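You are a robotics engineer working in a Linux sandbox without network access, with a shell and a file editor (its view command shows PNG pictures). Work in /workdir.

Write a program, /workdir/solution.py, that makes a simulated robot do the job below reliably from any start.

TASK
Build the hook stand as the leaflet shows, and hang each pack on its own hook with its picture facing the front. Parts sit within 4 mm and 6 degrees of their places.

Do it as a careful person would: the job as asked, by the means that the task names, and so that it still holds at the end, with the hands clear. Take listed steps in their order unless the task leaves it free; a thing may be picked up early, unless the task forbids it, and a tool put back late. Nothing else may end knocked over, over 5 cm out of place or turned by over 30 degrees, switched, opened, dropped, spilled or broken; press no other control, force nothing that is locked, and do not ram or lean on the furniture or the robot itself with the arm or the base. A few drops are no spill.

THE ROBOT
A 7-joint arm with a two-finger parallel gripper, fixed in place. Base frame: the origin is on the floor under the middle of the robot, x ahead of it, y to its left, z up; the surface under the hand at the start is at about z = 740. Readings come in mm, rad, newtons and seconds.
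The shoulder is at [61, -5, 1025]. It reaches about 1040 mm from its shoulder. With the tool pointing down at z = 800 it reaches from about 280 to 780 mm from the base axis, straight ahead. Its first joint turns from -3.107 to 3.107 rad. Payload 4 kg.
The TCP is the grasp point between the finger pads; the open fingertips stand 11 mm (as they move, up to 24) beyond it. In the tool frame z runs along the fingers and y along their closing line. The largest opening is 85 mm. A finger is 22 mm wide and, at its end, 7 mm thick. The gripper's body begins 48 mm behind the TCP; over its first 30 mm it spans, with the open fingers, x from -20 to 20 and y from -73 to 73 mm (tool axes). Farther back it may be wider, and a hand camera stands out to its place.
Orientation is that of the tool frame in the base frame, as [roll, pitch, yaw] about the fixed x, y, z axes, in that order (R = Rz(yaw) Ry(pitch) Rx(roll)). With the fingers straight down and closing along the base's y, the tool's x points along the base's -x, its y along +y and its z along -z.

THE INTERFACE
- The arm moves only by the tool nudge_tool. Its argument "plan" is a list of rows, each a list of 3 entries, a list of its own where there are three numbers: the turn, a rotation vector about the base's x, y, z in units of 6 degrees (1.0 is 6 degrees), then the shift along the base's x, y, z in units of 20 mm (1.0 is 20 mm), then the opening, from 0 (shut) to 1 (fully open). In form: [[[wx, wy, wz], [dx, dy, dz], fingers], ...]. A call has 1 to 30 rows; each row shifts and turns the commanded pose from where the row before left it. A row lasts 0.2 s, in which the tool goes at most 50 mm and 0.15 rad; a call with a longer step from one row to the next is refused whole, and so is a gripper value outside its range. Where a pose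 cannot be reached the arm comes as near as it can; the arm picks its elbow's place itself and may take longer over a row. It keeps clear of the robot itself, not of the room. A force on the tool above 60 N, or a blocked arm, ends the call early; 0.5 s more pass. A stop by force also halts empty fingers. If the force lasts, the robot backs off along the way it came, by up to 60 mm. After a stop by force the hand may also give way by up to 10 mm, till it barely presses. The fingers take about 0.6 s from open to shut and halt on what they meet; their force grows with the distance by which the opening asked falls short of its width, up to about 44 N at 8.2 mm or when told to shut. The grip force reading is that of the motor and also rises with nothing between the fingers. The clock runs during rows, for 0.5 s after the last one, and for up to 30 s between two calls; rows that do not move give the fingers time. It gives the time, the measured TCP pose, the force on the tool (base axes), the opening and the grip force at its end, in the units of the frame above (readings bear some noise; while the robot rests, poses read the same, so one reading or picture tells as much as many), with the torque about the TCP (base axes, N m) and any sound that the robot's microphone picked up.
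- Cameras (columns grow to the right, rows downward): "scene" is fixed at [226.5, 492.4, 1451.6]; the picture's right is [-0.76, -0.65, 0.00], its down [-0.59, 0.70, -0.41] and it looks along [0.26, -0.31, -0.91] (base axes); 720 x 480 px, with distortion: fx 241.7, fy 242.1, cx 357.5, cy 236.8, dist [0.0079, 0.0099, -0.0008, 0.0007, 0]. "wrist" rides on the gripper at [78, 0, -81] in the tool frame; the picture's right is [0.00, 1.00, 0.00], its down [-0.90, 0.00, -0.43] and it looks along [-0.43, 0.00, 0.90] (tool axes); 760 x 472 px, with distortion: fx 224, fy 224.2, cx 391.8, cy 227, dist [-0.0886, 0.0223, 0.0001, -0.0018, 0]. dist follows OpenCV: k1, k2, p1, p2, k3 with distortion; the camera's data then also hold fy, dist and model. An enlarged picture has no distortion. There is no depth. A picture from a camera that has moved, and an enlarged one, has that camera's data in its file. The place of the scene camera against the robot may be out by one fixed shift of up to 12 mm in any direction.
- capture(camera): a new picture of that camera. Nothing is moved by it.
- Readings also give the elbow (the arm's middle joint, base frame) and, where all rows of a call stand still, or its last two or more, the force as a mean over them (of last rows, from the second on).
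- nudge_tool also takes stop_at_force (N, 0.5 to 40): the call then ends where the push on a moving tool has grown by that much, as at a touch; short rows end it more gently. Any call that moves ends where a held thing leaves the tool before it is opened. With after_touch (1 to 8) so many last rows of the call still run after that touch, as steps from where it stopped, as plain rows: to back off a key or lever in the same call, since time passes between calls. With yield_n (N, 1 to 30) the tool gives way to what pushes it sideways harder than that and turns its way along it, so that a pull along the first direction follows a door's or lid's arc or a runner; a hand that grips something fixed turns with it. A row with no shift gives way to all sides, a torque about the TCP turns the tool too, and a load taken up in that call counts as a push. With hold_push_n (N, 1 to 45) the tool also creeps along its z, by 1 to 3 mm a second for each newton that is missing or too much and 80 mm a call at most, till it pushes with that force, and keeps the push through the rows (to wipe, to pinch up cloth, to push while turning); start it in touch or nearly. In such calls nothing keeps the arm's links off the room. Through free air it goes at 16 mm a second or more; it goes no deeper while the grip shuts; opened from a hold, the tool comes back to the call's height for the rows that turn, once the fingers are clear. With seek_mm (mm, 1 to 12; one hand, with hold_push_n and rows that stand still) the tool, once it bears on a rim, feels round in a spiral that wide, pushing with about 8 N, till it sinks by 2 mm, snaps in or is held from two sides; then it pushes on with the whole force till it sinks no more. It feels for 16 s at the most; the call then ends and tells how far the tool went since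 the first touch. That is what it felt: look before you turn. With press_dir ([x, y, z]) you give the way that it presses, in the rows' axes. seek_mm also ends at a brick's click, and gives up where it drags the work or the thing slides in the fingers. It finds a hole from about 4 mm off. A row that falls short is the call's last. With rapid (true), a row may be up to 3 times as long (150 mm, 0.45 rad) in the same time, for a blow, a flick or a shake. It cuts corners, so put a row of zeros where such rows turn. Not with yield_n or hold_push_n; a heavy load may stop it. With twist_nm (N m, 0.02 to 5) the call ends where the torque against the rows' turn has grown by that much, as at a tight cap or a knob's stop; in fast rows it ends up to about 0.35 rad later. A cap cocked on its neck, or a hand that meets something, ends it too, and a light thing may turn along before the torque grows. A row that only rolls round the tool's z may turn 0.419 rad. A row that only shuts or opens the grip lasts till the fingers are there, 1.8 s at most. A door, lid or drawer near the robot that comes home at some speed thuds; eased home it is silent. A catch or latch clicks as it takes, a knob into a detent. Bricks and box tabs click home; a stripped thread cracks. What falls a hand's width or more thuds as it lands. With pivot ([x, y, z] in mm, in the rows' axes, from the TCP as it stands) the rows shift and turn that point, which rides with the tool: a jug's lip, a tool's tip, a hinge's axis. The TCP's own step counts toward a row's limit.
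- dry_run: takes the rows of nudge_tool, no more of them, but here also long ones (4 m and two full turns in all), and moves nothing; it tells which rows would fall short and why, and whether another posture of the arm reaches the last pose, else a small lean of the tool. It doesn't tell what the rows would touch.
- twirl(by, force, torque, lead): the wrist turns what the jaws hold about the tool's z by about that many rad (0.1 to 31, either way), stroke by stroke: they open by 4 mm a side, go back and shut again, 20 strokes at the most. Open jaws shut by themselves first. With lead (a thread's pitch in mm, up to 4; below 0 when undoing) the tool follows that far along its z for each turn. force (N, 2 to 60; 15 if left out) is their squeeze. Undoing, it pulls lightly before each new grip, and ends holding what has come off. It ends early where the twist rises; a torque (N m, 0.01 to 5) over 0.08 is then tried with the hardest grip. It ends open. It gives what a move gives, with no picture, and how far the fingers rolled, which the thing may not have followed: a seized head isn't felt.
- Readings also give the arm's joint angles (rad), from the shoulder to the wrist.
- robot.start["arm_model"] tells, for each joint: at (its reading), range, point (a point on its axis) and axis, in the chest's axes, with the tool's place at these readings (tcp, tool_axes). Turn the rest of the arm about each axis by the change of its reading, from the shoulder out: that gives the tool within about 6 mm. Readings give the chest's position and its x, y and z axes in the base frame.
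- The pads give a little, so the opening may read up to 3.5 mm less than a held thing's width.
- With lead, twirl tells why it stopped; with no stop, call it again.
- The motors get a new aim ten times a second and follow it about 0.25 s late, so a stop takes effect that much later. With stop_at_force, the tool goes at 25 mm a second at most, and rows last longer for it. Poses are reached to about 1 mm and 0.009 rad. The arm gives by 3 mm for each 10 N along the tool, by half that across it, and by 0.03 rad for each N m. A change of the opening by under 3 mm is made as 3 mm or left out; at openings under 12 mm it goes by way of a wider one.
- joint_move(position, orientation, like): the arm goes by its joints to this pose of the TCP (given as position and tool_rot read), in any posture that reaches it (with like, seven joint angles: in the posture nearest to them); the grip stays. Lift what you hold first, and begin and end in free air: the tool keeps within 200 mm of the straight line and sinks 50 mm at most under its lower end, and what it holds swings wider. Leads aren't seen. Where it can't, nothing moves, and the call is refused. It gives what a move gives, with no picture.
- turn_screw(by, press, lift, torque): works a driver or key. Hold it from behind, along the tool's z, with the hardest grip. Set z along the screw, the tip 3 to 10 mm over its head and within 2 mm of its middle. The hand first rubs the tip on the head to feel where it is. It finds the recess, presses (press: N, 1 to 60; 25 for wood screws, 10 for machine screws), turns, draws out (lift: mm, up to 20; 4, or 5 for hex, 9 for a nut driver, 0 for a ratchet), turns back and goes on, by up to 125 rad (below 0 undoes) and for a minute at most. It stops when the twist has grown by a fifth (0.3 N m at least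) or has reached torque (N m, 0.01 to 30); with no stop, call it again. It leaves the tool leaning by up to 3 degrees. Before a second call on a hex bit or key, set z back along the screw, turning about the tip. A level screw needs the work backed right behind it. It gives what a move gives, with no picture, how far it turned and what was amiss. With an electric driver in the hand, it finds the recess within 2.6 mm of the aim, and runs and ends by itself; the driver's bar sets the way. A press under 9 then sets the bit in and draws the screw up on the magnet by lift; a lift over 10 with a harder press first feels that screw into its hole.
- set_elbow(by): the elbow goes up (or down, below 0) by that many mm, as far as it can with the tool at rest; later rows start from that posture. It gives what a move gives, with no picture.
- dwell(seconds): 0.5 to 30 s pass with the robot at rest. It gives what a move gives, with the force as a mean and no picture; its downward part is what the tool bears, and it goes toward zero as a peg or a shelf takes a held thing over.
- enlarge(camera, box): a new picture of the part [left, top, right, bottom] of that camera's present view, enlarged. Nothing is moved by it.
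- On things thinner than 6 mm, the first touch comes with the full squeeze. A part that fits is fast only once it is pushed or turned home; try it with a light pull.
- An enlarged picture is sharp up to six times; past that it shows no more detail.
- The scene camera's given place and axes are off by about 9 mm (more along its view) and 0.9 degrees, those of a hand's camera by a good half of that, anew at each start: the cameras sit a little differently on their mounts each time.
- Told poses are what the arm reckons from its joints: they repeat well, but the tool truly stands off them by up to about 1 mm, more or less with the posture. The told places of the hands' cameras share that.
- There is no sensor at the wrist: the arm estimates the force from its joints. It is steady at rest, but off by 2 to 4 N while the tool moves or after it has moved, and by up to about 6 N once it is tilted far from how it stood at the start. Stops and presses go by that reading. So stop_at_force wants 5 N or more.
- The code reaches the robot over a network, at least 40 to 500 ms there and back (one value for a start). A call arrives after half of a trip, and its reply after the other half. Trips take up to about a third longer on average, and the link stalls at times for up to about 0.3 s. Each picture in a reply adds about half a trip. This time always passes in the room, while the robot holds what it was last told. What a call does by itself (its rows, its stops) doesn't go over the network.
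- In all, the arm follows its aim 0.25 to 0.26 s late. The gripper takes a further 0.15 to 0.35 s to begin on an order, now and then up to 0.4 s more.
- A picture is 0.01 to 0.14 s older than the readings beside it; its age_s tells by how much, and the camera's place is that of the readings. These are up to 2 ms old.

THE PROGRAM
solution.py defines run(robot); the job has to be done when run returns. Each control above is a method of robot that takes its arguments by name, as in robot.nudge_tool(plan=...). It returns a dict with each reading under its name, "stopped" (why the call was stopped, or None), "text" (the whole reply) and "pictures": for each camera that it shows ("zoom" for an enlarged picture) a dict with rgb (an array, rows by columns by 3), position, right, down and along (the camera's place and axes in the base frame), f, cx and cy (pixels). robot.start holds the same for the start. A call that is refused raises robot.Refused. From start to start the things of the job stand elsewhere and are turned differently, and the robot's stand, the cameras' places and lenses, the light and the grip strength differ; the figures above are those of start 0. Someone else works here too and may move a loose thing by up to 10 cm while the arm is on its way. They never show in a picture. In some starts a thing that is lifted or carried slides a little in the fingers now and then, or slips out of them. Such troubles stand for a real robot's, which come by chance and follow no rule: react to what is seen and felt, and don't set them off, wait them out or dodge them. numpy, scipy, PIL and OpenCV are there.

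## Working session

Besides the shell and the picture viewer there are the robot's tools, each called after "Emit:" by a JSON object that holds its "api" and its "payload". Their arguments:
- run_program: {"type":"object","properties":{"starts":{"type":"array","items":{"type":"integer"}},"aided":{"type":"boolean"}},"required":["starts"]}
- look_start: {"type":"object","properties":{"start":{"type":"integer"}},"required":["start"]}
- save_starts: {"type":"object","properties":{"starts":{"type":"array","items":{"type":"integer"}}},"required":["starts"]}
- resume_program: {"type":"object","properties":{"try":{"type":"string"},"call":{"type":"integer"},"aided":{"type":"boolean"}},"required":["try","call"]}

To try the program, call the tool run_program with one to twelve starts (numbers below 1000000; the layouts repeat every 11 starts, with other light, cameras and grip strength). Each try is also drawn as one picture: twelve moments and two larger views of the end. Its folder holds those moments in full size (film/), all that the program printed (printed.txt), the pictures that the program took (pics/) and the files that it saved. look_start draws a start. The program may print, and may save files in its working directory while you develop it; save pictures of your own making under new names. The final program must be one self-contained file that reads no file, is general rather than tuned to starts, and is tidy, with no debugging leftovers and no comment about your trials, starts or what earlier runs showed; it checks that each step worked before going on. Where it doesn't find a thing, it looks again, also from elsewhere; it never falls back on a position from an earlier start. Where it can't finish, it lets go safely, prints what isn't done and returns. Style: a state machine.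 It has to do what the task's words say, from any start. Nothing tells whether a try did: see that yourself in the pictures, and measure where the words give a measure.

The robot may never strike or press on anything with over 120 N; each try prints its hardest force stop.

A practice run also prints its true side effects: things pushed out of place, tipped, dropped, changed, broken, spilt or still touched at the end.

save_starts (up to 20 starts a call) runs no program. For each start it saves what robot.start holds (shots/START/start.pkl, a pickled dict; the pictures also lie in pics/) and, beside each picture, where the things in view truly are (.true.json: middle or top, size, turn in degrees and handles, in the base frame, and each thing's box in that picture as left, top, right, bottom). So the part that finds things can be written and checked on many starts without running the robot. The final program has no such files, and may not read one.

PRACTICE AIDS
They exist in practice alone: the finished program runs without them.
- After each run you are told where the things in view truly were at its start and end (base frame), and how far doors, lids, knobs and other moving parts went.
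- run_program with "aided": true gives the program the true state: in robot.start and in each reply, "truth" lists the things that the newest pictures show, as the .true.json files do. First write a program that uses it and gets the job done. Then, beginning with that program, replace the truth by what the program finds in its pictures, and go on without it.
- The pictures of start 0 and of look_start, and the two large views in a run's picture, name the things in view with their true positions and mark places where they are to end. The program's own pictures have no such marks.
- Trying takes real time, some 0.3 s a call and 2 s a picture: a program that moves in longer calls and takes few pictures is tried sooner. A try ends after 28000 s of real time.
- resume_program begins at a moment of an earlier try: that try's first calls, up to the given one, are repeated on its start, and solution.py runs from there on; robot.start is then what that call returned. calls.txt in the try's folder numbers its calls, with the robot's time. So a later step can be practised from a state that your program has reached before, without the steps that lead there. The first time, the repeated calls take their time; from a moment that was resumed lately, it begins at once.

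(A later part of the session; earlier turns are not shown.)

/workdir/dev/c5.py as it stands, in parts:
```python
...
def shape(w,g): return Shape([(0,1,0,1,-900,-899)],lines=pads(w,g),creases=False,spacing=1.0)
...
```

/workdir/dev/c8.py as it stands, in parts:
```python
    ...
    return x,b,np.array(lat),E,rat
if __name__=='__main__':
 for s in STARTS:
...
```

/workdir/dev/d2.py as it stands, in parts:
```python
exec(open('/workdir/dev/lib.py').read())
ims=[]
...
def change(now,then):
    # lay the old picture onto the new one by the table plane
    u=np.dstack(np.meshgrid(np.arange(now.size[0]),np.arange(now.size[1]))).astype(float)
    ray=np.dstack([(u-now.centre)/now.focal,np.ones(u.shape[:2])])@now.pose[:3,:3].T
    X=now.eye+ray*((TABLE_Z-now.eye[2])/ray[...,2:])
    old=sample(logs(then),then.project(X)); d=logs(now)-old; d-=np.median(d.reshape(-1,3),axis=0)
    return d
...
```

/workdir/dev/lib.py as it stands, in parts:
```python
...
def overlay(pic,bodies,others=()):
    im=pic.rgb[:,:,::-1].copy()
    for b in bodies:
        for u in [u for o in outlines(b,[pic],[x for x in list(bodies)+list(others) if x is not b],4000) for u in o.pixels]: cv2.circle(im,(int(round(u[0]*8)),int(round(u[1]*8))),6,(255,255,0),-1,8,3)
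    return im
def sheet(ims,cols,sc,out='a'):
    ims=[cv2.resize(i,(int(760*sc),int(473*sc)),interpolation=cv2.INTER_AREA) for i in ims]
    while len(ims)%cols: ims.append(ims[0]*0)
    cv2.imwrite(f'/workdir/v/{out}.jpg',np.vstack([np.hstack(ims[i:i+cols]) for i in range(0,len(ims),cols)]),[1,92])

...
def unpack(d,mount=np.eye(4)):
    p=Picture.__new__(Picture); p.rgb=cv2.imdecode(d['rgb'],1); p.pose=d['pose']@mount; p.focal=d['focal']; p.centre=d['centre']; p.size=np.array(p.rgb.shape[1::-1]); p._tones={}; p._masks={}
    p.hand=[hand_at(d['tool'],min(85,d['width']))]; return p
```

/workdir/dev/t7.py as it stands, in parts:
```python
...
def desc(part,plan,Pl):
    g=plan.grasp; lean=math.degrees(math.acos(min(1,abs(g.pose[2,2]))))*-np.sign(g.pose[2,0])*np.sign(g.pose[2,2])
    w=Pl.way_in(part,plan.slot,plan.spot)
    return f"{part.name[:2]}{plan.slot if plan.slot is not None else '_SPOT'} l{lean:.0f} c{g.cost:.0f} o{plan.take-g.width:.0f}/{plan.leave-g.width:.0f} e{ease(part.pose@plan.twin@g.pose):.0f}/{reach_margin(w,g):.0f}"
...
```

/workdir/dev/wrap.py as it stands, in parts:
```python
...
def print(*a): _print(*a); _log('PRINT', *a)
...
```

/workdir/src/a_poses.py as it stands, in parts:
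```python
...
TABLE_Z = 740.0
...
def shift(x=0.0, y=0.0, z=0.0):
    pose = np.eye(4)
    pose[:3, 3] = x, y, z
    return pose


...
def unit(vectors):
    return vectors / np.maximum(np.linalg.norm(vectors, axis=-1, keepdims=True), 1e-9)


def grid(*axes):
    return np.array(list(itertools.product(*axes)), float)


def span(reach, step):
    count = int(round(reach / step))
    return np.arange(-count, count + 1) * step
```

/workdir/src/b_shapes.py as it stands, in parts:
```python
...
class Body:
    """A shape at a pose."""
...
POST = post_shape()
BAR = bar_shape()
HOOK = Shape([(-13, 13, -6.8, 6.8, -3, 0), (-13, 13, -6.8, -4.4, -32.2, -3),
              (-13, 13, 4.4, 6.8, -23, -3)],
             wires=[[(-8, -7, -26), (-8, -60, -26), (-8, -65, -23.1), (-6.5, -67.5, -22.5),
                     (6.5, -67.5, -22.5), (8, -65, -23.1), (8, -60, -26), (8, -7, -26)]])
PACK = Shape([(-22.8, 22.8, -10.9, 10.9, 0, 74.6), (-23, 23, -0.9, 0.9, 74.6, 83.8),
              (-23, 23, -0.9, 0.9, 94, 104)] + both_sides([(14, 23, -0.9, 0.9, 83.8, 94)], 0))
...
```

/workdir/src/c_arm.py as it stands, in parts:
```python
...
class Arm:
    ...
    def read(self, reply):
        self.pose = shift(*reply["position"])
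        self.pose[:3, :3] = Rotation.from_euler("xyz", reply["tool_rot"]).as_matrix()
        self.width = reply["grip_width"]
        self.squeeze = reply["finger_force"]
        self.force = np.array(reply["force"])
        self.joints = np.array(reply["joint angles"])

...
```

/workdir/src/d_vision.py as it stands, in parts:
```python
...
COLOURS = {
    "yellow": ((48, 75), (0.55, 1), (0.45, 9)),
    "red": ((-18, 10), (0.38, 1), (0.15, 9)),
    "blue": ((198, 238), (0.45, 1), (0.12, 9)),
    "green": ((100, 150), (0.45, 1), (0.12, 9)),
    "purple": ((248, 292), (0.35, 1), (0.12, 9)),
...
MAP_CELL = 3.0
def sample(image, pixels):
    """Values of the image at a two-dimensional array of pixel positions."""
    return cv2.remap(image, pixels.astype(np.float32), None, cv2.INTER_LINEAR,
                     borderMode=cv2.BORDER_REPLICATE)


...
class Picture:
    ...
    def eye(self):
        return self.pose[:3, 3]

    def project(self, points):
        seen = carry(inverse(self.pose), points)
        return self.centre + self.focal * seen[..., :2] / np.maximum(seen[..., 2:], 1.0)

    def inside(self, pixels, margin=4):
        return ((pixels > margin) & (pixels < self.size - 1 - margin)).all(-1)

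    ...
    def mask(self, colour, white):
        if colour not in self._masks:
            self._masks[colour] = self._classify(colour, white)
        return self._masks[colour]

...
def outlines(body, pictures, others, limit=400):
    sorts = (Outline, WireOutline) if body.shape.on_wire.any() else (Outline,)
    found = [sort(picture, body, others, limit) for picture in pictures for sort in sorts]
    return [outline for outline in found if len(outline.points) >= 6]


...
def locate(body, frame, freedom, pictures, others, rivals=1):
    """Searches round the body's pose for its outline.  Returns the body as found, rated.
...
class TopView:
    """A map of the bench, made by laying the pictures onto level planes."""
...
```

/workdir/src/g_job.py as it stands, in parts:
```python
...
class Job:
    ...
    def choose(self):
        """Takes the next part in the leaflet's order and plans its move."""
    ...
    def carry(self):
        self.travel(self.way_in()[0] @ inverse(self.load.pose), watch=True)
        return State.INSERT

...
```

View /workdir/v/a.jpg

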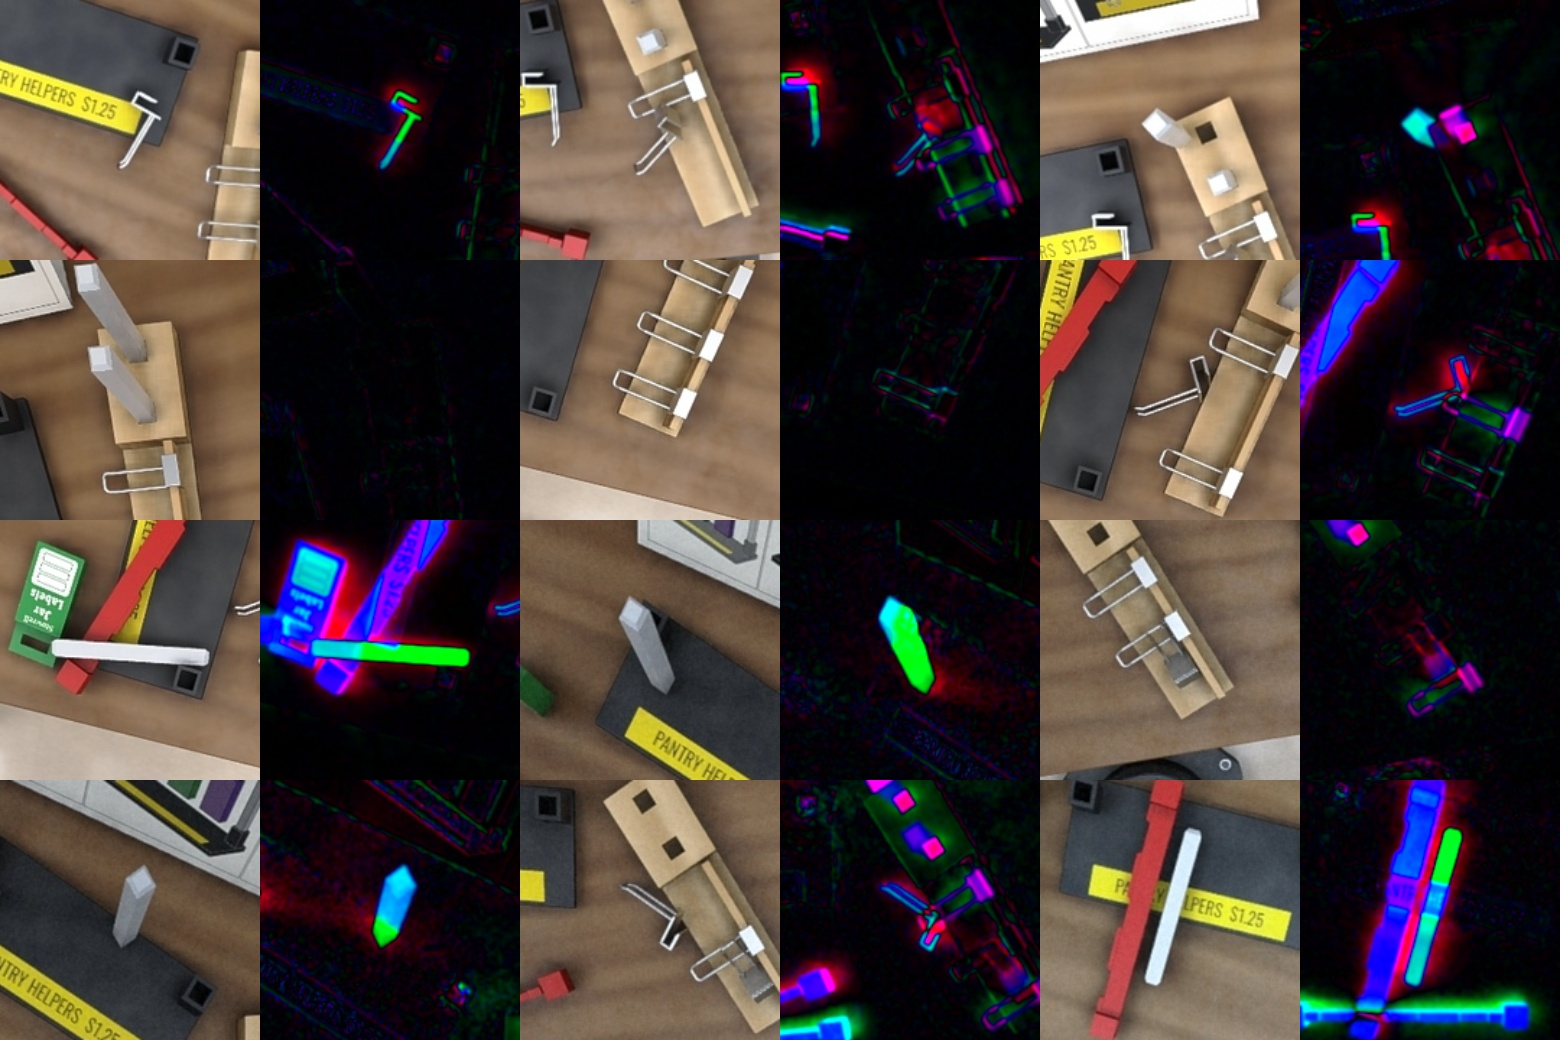

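```bash
cd /workdir; cat > dev/d3.py <<'EOF'
exec(open('/workdir/dev/lib.py').read())
def edge_tensors(picture, others, points, blur):
    """For each point, a matrix M such that t M t tells how well a line along t there lies on edges."""
    grain = np.linalg.norm(points.mean(0) - picture.eye) / picture.focal
    tone = picture.tone(1 if grain > 0.35 else 2)
    across, down = (np.gradient(tone, axis=axis) / grain for axis in (1, 0))
    strength = (across ** 2 + down ** 2).sum(2, keepdims=True) + C ** 2
    field = np.dstack([(across ** 2 - down ** 2).sum(2), 2 * (across * down).sum(2)]) / strength
    field = np.float32(field)
    for body in others:
        for outline in outlines(body, [picture], others, 2000):
            for pixel in outline.pixels.astype(int).tolist():
                cv2.circle(field, pixel, round((3.5 if outline.on_wire else 2.2) / grain), 0, -1)
    pixels = picture.project(points)
    field = cv2.GaussianBlur(field, (0, 0), blur / grain)
    value = sample(field, pixels.reshape(-1, 61, 2)).reshape(-1, 2) * picture.inside(pixels)[:, None]
    a, b = (picture.pose[:3, i] - np.outer((pixels - picture.centre)[:, i] / picture.focal, picture.pose[:3, 2]) for i in (0, 1))
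    a, b = a[:, :, None], b[:, :, None]; at, bt = a.transpose(0, 2, 1), b.transpose(0, 2, 1)
    return np.float32(value[:, 0, None, None] * (b * bt - a * at) - value[:, 1, None, None] * (a * bt + b * at)).reshape(-1, 9)
C=0.5; BL=0.8; N=96
def attitudes(shape):
    long = np.ptp(shape.corners, axis=0).argmax(); level = np.roll(np.eye(3), long, axis=1)
    angles = [(roll, pitch, yaw) for pitch in span(90, 10) for roll in np.arange(0, 360, 22.5)
              for yaw in np.linspace(0, 360, max(1, round(36 * math.cos(math.radians(pitch)))), False)]
    return Rotation.from_euler("xyz", angles, degrees=True).as_matrix() @ level
def scan(shape, spot, pictures, others, count=40):
    cell = shape.radius / 15
    floor = max(spot[2] - 2 * shape.radius, TABLE_Z - 2*cell)
    layers = math.ceil((spot[2] + 2 * shape.radius - floor) / cell) + 1
    points = grid(floor + cell * np.arange(layers), spot[1] + span(30, 1) * cell, spot[0] + span(30, 1) * cell)[:, ::-1]
    tensors = sum(edge_tensors(picture, others, points, BL * cell) for picture in pictures).T.copy()
    chosen = np.linspace(0, len(shape.points) - 1, N).astype(int)
    local, axes = shape.points[chosen] - shape.middle, np.abs(shape.tangents[chosen]).argmax(1)
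    wire=shape.on_wire[chosen]
    found = []
    for rotation in attitudes(shape):
        volumes = (np.einsum("ik,jk->kij", rotation, rotation).reshape(3, 9).astype(np.float32) @ tensors).reshape(3, layers, 61, 61)
        offsets = np.round(local @ rotation.T / cell).astype(int)
        low = offsets[:, 2].min(); offsets -= (-15, -15, low - 2); n = min(layers - offsets[:, 2].max(), int((spot[2]+shape.radius-floor)/cell)+low)
        if n<1: continue
        total = np.zeros((n, 31, 31), np.float32)
        for axis, (x, y, z) in zip(axes.tolist(), offsets.tolist()):
            total += volumes[axis, z:z + n, y:y + 31, x:x + 31]
        z, y, x = np.unravel_index(total.argmax(), total.shape)
        pose = shift(spot[0] + (x - 15) * cell, spot[1] + (y - 15) * cell, floor + (z + 2 - low) * cell); pose[:3, :3] = rotation
        found.append((total.max(), pose @ shift(*-shape.middle)))
    found.sort(key=lambda f: -f[0]); best = []
    for score, pose in found:
        body = Body(shape, pose); body.score = score
        if all(np.linalg.norm(body.corners - other.corners, axis=1).max() > 4 * cell for other in best): best.append(body)
        if len(best) == count: break
    return best
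def case(k):
    f=sorted(glob.glob('/workdir/runs/017_*/drop*.pkl'))[k]; D=pickle.load(open(f,'rb'))
    return D,[unpack(c) for c in D['close']],[Body(globals()[n],p) for n,p in D['bodies']],globals()[D['shape']]
if __name__=='__main__':
  ims=[]
  for k in map(int,sys.argv[1:]):
    D,P,O,S=case(k); t=D['truth']; rng=np.random.default_rng(k); t0=time.time()
    spot=np.array(t['centre'])+rng.uniform(-1,1,3)*S.radius*[.5,.5,.1]
    G=scan(S,spot,P,O,24); t1=time.time(); c=S.radius/15
    F=[locate(g,shift(*g.middle),(c*1.5,c*1.5,c*1.5,8,8,8),P,O) for g in G]
    i=int(np.argmax([f.rating for f in F])); b=F[i]; wrong=[f.rating for f in F if np.linalg.norm(f.middle-t['centre'])>8]
    print(k,D['shape'],'rank',i,'r',round(b.rating,2),'err',b.middle-t['centre'],'tilt',round(math.degrees(math.acos(b.pose[2,2]))),t['tilt'],'wrong',round(max(wrong or [0]),2),'near',[j for j,g in enumerate(G) if np.linalg.norm(g.middle-t['centre'])<3*c][:5],round(t1-t0),round(time.time()-t1),flush=True)
    ims.append(overlay(P[0],[b],O))
  sheet(ims,4,0.5,'d3_'+sys.argv[1])
EOF
export OMP_NUM_THREADS=1 OPENBLAS_NUM_THREADS=1; (python3 dev/d3.py 0 1 7 9 15 20 3 6 11 14 18 23 > /tmp/a.txt 2>&1 &  python3 dev/d3.py 2 4 5 10 12 13 17 19 21 8 16 22 > /tmp/b.txt 2>&1; wait); cat /tmp/a.txt /tmp/b.txt
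```

```text
0 HOOK rank 0 r 0.65 err [-0.95  0.53  1.37] tilt 91 90 wrong 0.44 near [0, 1, 2, 3, 4] 8 13
1 HOOK rank 6 r 0.75 err [-0.59  0.36  0.63] tilt 64 63 wrong 0.35 near [6] 10 13
7 HOOK rank 16 r 0.79 err [ 0.51 -0.85  0.3 ] tilt 1 1 wrong 0.68 near [0, 8, 16] 11 13
9 HOOK rank 21 r 0.79 err [ 0.3  -0.25  0.37] tilt 108 108 wrong 0.42 near [0, 1, 4, 5, 6] 10 14
15 HOOK rank 10 r 0.85 err [-0.17 -1.46 -1.94] tilt 47 47 wrong 0.61 near [0, 1, 3, 4, 6] 16 11
20 HOOK rank 0 r 0.72 err [-0.04 -0.55  1.63] tilt 108 109 wrong 0.54 near [0, 1, 4, 8, 11] 8 14
3 POST rank 3 r 0.33 err [-47.48  46.96  47.29] tilt 59 0 wrong 0.33 near [] 15 12
6 POST rank 23 r 0.33 err [  1.29 -59.86  35.23] tilt 138 0 wrong 0.33 near [] 12 12
11 POST rank 14 r 0.86 err [-0.5   0.82 -0.02] tilt 95 86 wrong 0.47 near [3, 9, 10, 11, 14] 8 12
14 POST rank 10 r 0.46 err [ 86.76  55.24 -74.59] tilt 89 0 wrong 0.46 near [] 13 13
18 POST rank 13 r 0.63 err [ 61.45  83.84 -63.09] tilt 81 0 wrong 0.63 near [] 15 10
23 POST rank 8 r 0.76 err [-0.43  1.25  1.94] tilt 90 90 wrong 0.46 near [0, 1, 2, 3, 4] 9 11
2 PACK rank 22 r 0.36 err [42.93 29.66 64.25] tilt 134 98 wrong 0.36 near [] 10 8
4 PACK rank 12 r 0.91 err [-2.78  0.15 -0.14] tilt 69 68 wrong 0.4 near [0, 1, 2, 3, 4] 12 10
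5 PACK rank 2 r 0.84 err [-1.72 -0.81 -0.53] tilt 0 0 wrong 0.35 near [0, 1, 2, 10, 16] 11 9
10 PACK rank 6 r 0.93 err [-1.04  0.5  -0.45] tilt 90 90 wrong 0.54 near [0, 1, 2, 3, 4] 9 11
12 PACK rank 14 r 0.92 err [-1.62  1.29  0.26] tilt 90 90 wrong 0.44 near [0, 1, 2, 3, 4] 8 11
13 PACK rank 16 r 0.93 err [75.57 34.62 -0.72] tilt 90 90 wrong 0.93 near [8, 17] 7 9
17 PACK rank 10 r 0.87 err [-0.08  1.08 -1.01] tilt 90 90 wrong 0.31 near [10] 10 10
19 PACK rank 21 r 0.95 err [-0.1   0.83  0.06] tilt 90 90 wrong 0.61 near [0, 1, 2, 3, 4] 7 11
21 PACK rank 1 r 0.28 err [26.95 54.76 34.49] tilt 160 90 wrong 0.28 near [] 8 8
8 BAR rank 2 r 0.85 err [-0.67  0.63 -1.07] tilt 92 90 wrong 0.44 near [1, 2, 3, 4, 5] 6 14
16 BAR rank 1 r 0.89 err [-0.64  0.17  0.09] tilt 0 0 wrong 0.5 near [0, 1, 2, 3, 4] 7 16
22 BAR rank 12 r 0.67 err [-2.21 -1.61  4.42] tilt 90 90 wrong 0.38 near [0, 1, 2, 3, 4] 6 17
```

```bash
cd /workdir; cat > dev/d4.py <<'EOF'
exec(open('/workdir/dev/d3.py').read().split("if __name__")[0])
COLOURS['steel']=((-30,330),(0,0.25),(0.3,9))
ims=[]
for k in (3,6,14,18,2,21,1,15):
    D,P,O,S=case(k)
    for p in P[:2]:
        im=p.rgb[:,:,::-1].copy(); m=p.mask(D['colour'] or 'steel',D['white']); ims+=[im,np.dstack([m*255]*3).astype(np.uint8)]
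sheet(ims,4,0.42)
EOF
python3 dev/d4.py
```

```text
(no output)
```

View /workdir/v/a.jpg

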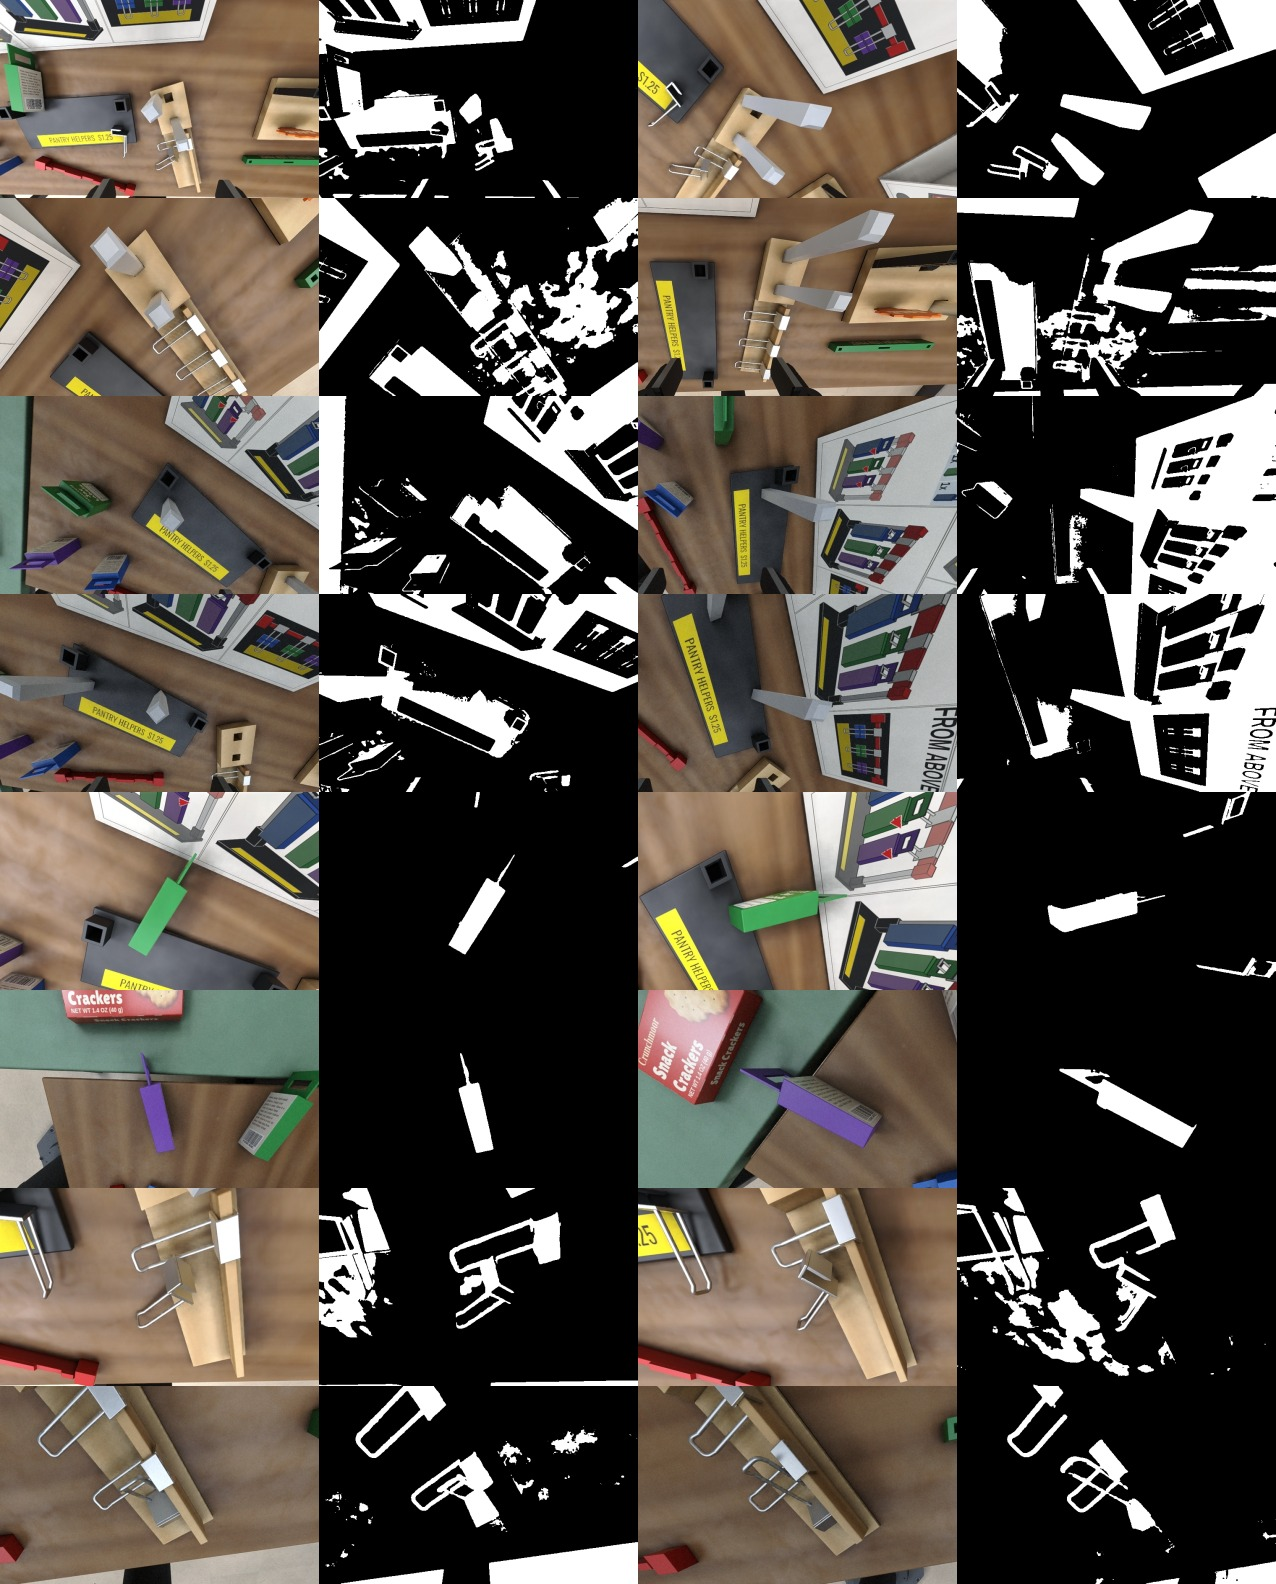

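```bash
cd /workdir; python3 - <<'EOF'
s=open('dev/d3.py').read()
s=s.replace("    field = np.float32(field)\n","    field = np.float32(field)\n    if COL[0]: field *= cv2.dilate(picture.mask(*COL), np.ones((2 * round(2 / grain) + 1,) * 2))[..., None]\n")
s=s.replace("C=0.5; BL=0.8; N=96","import os; C=float(os.environ.get('C',0.5)); BL=float(os.environ.get('BL',0.8)); N=96; COL=[None,None]; PW=float(os.environ.get('PW',1)); CL=float(os.environ.get('CL',9))")
s=s.replace("        found.append((total.max(), pose","        found.append((total.max()/(1-(sights@rotation)**2).sum(0)[axes].sum()**PW, pose")
s=s.replace("    found = []\n","    found = []; sights=unit(np.array([spot-p.eye for p in pictures]))\n")
s=s.replace("    G=scan(","    COL[:]=D['colour'],D['white']\n    G=scan(")
s=s.replace("    F=[locate","    if os.environ.get('Q'): print(k,D['shape'],[j for j,g in enumerate(G) if np.linalg.norm(g.middle-t['centre'])<3*c and abs(abs(math.degrees(math.acos(abs(g.pose[2,2]))))-min(t['tilt'],180-t['tilt']))<20][:5],flush=True); continue\n    F=[locate").replace("  sheet(ims,4","  if ims: sheet(ims,4")
open('dev/d3.py','w').write(s)
EOF
export OMP_NUM_THREADS=1 OPENBLAS_NUM_THREADS=1; (Q=1 python3 dev/d3.py 0 1 7 9 15 20 3 6 11 14 18 23 > /tmp/a.txt 2>&1 &  Q=1 python3 dev/d3.py 2 4 5 10 12 13 17 19 21 8 16 22 > /tmp/b.txt 2>&1; wait); paste /tmp/a.txt /tmp/b.txt;  (Q=1 C=0.2 python3 dev/d3.py 0 1 7 9 15 20 3 6 11 14 18 23 > /tmp/a.txt 2>&1 &  Q=1 C=0.2 BL=0.55 python3 dev/d3.py 0 1 7 9 15 20 3 6 11 14 18 23 > /tmp/b.txt 2>&1; wait); paste /tmp/a.txt /tmp/b.txt
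```

```text
0 HOOK [0, 6, 12]	2 PACK [0, 1, 2, 3, 7]
1 HOOK [7]	4 PACK [0, 1, 2, 3, 4]
7 HOOK [0, 8, 19]	5 PACK [0, 1, 2, 4, 9]
9 HOOK [0, 1, 4, 5, 6]	10 PACK [1, 3, 4, 5, 12]
15 HOOK [0, 3, 4, 9, 10]	12 PACK [0, 1, 2, 6, 7]
20 HOOK [0, 1, 3, 20, 22]	13 PACK [0, 1, 2, 3, 4]
3 POST []	17 PACK [0, 1, 3, 7, 14]
6 POST []	19 PACK [0, 1, 2, 3, 4]
11 POST []	21 PACK [0, 1, 4, 7, 14]
14 POST []	Traceback (most recent call last):
18 POST []	  File "/workdir/dev/d3.py", line 64, in <module>
23 POST [2, 3, 4, 5, 6]	    if os.environ.get('Q'): print(k,D['shape'],[j for j,g in enumerate(G) if np.linalg.norm(g.middle-t['centre'])<3*c and abs(abs(math.degrees(math.acos(abs(g.pose[2,2]))))-min(t['tilt'],180-t['tilt']))<20][:5],flush=True); continue
	                                                                                                                                               ~~~~~~~~~^^^^^^^^^^^^^^^^^^
	ValueError: math domain error
0 HOOK [0, 1, 7, 13]	0 HOOK [0, 1, 9, 14]
1 HOOK []	1 HOOK [5]
7 HOOK [12]	7 HOOK [6]
9 HOOK [0, 1, 4, 5, 6]	9 HOOK [0, 2, 4, 5, 6]
15 HOOK [1, 6, 9, 11, 12]	15 HOOK [0, 3, 6, 11, 14]
20 HOOK [0, 4, 7, 15]	20 HOOK [0, 1, 4, 8, 17]
3 POST []	3 POST []
6 POST []	6 POST []
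11 POST []	11 POST []
14 POST []	14 POST []
18 POST []	18 POST []
23 POST [1, 3, 4, 5, 6]	23 POST [0, 3, 4, 5, 6]
```

```bash
cd /workdir; python3 - <<'EOF'
s=open('dev/d3.py').read()
s=s.replace("def attitudes(shape):",'''def change(now, then):
    """How much each pixel differs from an earlier picture taken from the same place, from 0 to 1."""
    pixels = np.dstack(np.meshgrid(*map(np.arange, now.size)))
    rays = np.dstack([(pixels - now.centre) / now.focal, np.ones(pixels.shape[:2])]) @ now.pose[:3, :3].T
    ground = now.eye + rays * (TABLE_Z - now.eye[2]) / rays[..., 2:]
    ratio = 2 * np.log(now.tone(1) / sample(then.tone(1), then.project(ground)))
    ratio -= np.median(ratio, axis=(0, 1))
    lighter = ratio.mean(2)
    tinge = np.linalg.norm(ratio - lighter[..., None], axis=2)
    return np.clip(np.max([tinge / 0.12, lighter / 0.25, -lighter / 0.6], axis=0) - 0.6, 0, 1)
WIDE=[]; LAM=float(os.environ.get('LAM',0))
def hull(points,cell):
    H=np.ones(len(points),np.float32)
    for p,m in WIDE:
        px=p.project(points); r=max(1,round(cell*0.6/1.25))
        v=sample(cv2.dilate(m,np.ones((2*r+1,)*2)),px.reshape(-1,61,2)).ravel()
        H=np.minimum(H,np.where(p.inside(px),v,1))
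    return H
def attitudes(shape):''')
s=s.replace("    chosen = np.linspace","    tensors=np.float32((tensors+LAM*np.eye(3).reshape(9,1))*hull(points,cell))\n    chosen = np.linspace")
s=s.replace("COL[:]=D['colour'],D['white']","WIDE[:]=[(unpack(a),change(unpack(a),unpack(b))) for a,b in zip(D['now'],D['before'])]")
s=s.replace("math.acos(abs(g.pose[2,2]))","math.acos(min(1,abs(g.pose[2,2])))").replace("math.acos(b.pose[2,2])","math.acos(np.clip(b.pose[2,2],-1,1))")
open('dev/d3.py','w').write(s)
EOF
export OMP_NUM_THREADS=1 OPENBLAS_NUM_THREADS=1; L="0 1 9 15 20 3 11 14 18 23 2 21"; (Q=1 python3 dev/d3.py $L > /tmp/a.txt 2>&1 &  Q=1 PW=0.5 LAM=0.1 python3 dev/d3.py $L > /tmp/b.txt 2>&1; wait); paste /tmp/a.txt /tmp/b.txt
```

```text
0 HOOK [0, 2, 6]	0 HOOK [0, 2, 6]
1 HOOK [0]	1 HOOK [0]
9 HOOK [0, 1, 5, 8, 10]	9 HOOK [0, 1, 5, 6, 8]
15 HOOK [8, 9, 23]	15 HOOK [2, 11]
20 HOOK [0, 1, 4, 9, 11]	20 HOOK [0, 1, 4, 10, 11]
3 POST [0, 1, 2, 3, 5]	3 POST [0, 1, 2, 3, 4]
11 POST [0, 1, 2, 5, 6]	11 POST [0, 1, 2, 3, 4]
14 POST [0, 1, 2, 3, 4]	14 POST [0, 1, 2, 3, 4]
18 POST [0, 1, 2, 3, 6]	18 POST [0, 1, 2, 3, 4]
23 POST [0, 1, 2, 3, 4]	23 POST [0, 1, 2, 3, 4]
2 PACK [0, 1, 2, 3, 4]	2 PACK [0, 1, 2, 3, 4]
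21 PACK [0, 1, 2, 3, 8]	21 PACK [0, 1, 2, 3, 7]
```

```bash
cd /workdir; cat > dev/d5.py <<'EOF'
exec(open('/workdir/dev/d3.py').read().split("if __name__")[0])
COLOURS['steel']=((-30,330),(0,0.3),(0.2,9))
def cover(p,bodies):
    m=np.zeros(p.rgb.shape[:2],np.float32)
    for b in bodies:
        for box in b.shape.boxes: cv2.fillConvexPoly(m,cv2.convexHull(np.int32(p.project(carry(b.pose,grid(*box))))),1)
        for u in np.int32(p.project(carry(b.pose,b.shape.points))).tolist(): cv2.circle(m,u,4,1,-1)
    return m
ims=[]
for k in range(24):
    D,P,O,S=case(k); t=D['truth']; now=[unpack(a) for a in D['now']]
    M=[change(p,unpack(b))*p.mask(D['colour'] or 'steel',D['white'])*(1-cover(p,[o for o in O if o.shape in (POST,BAR,HOOK,PACK)])) for p,b in zip(now,D[sys.argv[1]])]
    V=TopView(now,D['white']); L=[]; Z=TABLE_Z+np.array([8,20,35,60,100,150])
    for z in Z:
        pts=np.dstack([V.cells,np.full(V.cells.shape[:2],z)]); H=np.ones(pts.shape[:2],np.float32); n=0
        for p,m in zip(now,M):
            px=p.project(pts); s=p.inside(px); n=n+s
            H=np.minimum(H,np.where(s,sample(cv2.dilate(m,np.ones((3,3))),px),1))
        L.append(cv2.GaussianBlur(np.float32(H*np.choose(n,[0,0.15,0.6,1])),(0,0),12/MAP_CELL))
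    best,lay=np.max(L,0),np.argmax(L,0); out=[]
    im=np.clip(np.sqrt(best)*400,0,255).astype(np.uint8)
    while len(out)<4 and best.max()>0.01:
        c=np.unravel_index(best.argmax(),best.shape); out.append(f'{best.max():.2f} {(np.array([*V.cells[c],Z[lay[c]]])-t["centre"]).round().astype(int)}')
        best[np.linalg.norm(V.cells-V.cells[c],axis=2)<S.radius]=0
    print(k,D['shape'],out,flush=True)
EOF
export OMP_NUM_THREADS=1; python3 dev/d5.py before > /tmp/a.txt & python3 dev/d5.py first > /tmp/b.txt; wait; cat /tmp/a.txt; echo; grep -E 'HOOK|POST' /tmp/b.txt
```

```text
0 HOOK ['0.36 [ -3 -16  -1]', '0.34 [21 20 14]', '0.10 [  42 -199  -13]', '0.05 [  24 -160   79]']
1 HOOK ['0.26 [ -9  -9 -13]', '0.12 [33  0 14]', '0.08 [ 24 -42 -13]', '0.03 [-51 -18 -13]']
2 PACK ['0.51 [-25 -19  30]', '0.25 [20 20  5]']
3 POST ['0.32 [ -5   3 -45]', '0.01 [319 225 -97]', '0.01 [244 204  -5]']
4 PACK ['0.77 [-14 -11   0]', '0.17 [19 37  0]', '0.03 [ 67   4 -15]', '0.02 [-47 -59   0]']
5 PACK ['0.09 [ 11 -17   8]']
6 POST []
7 HOOK ['0.05 [ 24 -13 -23]', '0.02 [-21  17 -11]']
8 BAR ['0.82 [94 39  1]', '0.80 [-95 -39   1]']
9 HOOK ['0.42 [-16  -5  -5]', '0.27 [ 38 -50  -5]', '0.27 [29 -2 22]', '0.03 [-58   4   7]']
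10 PACK ['0.35 [  2 -20  -3]', '0.12 [-55  -8  -3]', '0.03 [50 13 -3]', '0.03 [ 404 -350    9]']
11 POST ['0.57 [-25  17 -17]', '0.53 [ 38 -28  10]', '0.12 [302  32  10]', '0.04 [ 71  50 -17]']
12 PACK ['0.82 [-15   8   9]', '0.37 [ 15 -43   9]', '0.08 [-27  65  -3]', '0.05 [45  8  9]']
13 PACK ['0.58 [ 0 45 -3]', '0.08 [-21 -51  -3]']
14 POST ['0.39 [ 1 -1 14]', '0.11 [ 178 -274  -51]', '0.02 [ 316 -157   14]', '0.01 [271 -79 -26]']
15 HOOK ['0.32 [ -7 -19 -19]', '0.04 [-49 -28 -31]', '0.04 [  2 -61  21]']
16 BAR ['0.71 [ 92 -65   8]', '0.49 [-28  19   8]']
17 PACK ['0.37 [ 13 -21  12]', '0.25 [ -8  33 -15]', '0.02 [ 25 -78  37]', '0.02 [ 523 -744   -3]']
18 POST ['0.40 [  1  -2 -26]', '0.08 [ 100 -149  -51]', '0.02 [ 34 250 -26]', '0.01 [-602  277  -78]']
19 PACK ['0.65 [-37 -16  -3]', '0.33 [ 23 -16  -3]', '0.07 [44 38 -3]']
20 HOOK ['0.43 [ -3 -26   7]', '0.37 [ 6 16  7]', '0.10 [   6 -119    7]', '0.06 [ 24 -80  22]']
21 PACK ['0.54 [  1   5 -15]', '0.27 [ 49 -28  37]', '0.03 [-47  38 -15]']
22 BAR ['0.82 [-27 -25 -10]', '0.82 [69 68  2]']
23 POST ['0.70 [-26 -27   2]', '0.64 [28 27  2]', '0.15 [ 286 -147   17]', '0.01 [ 580 -243   82]']

0 HOOK ['0.36 [ -3 -16  -1]', '0.34 [21 20 14]', '0.09 [  42 -196  -13]', '0.04 [  24 -157   79]']
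1 HOOK ['0.37 [-45  90  -1]', '0.35 [-21 126  14]', '0.27 [ -6  -9 -13]', '0.11 [33  9 14]']
3 POST ['0.36 [-131  -27  -85]', '0.32 [ -5   3 -45]', '0.28 [ -89 -126  -97]', '0.10 [ -86 -207  -97]']
6 POST []
7 HOOK ['0.06 [ 24 -13 -23]', '0.01 [-18  17   4]']
9 HOOK ['0.42 [-16  -5  -5]', '0.40 [-415  220   -5]', '0.36 [-358  175   -5]', '0.29 [-232   97   -5]']
11 POST ['0.83 [-28  95  -5]', '0.56 [-28  17  10]', '0.53 [ 35 -28  10]', '0.43 [-268  200  -17]']
14 POST ['0.39 [ 1 -1 14]', '0.11 [ 178 -274  -51]', '0.02 [ 316 -157   14]', '0.01 [271 -79 -26]']
15 HOOK ['0.38 [-118  389   61]', '0.32 [ -7 -19 -19]', '0.11 [ 59 116  -4]', '0.04 [-49 -28 -31]']
18 POST ['0.39 [  1  -2 -51]', '0.39 [-95  82 -26]', '0.21 [  16 -332  -66]', '0.13 [-254  202  -78]']
20 HOOK ['0.77 [-198  226    7]', '0.43 [ -3 -26   7]', '0.40 [-105  283   87]', '0.39 [ -9 202  22]']
23 POST ['0.71 [-29 -30   2]', '0.64 [25 24  2]', '0.18 [  28 -138  -10]', '0.16 [ 286 -147   17]']
```

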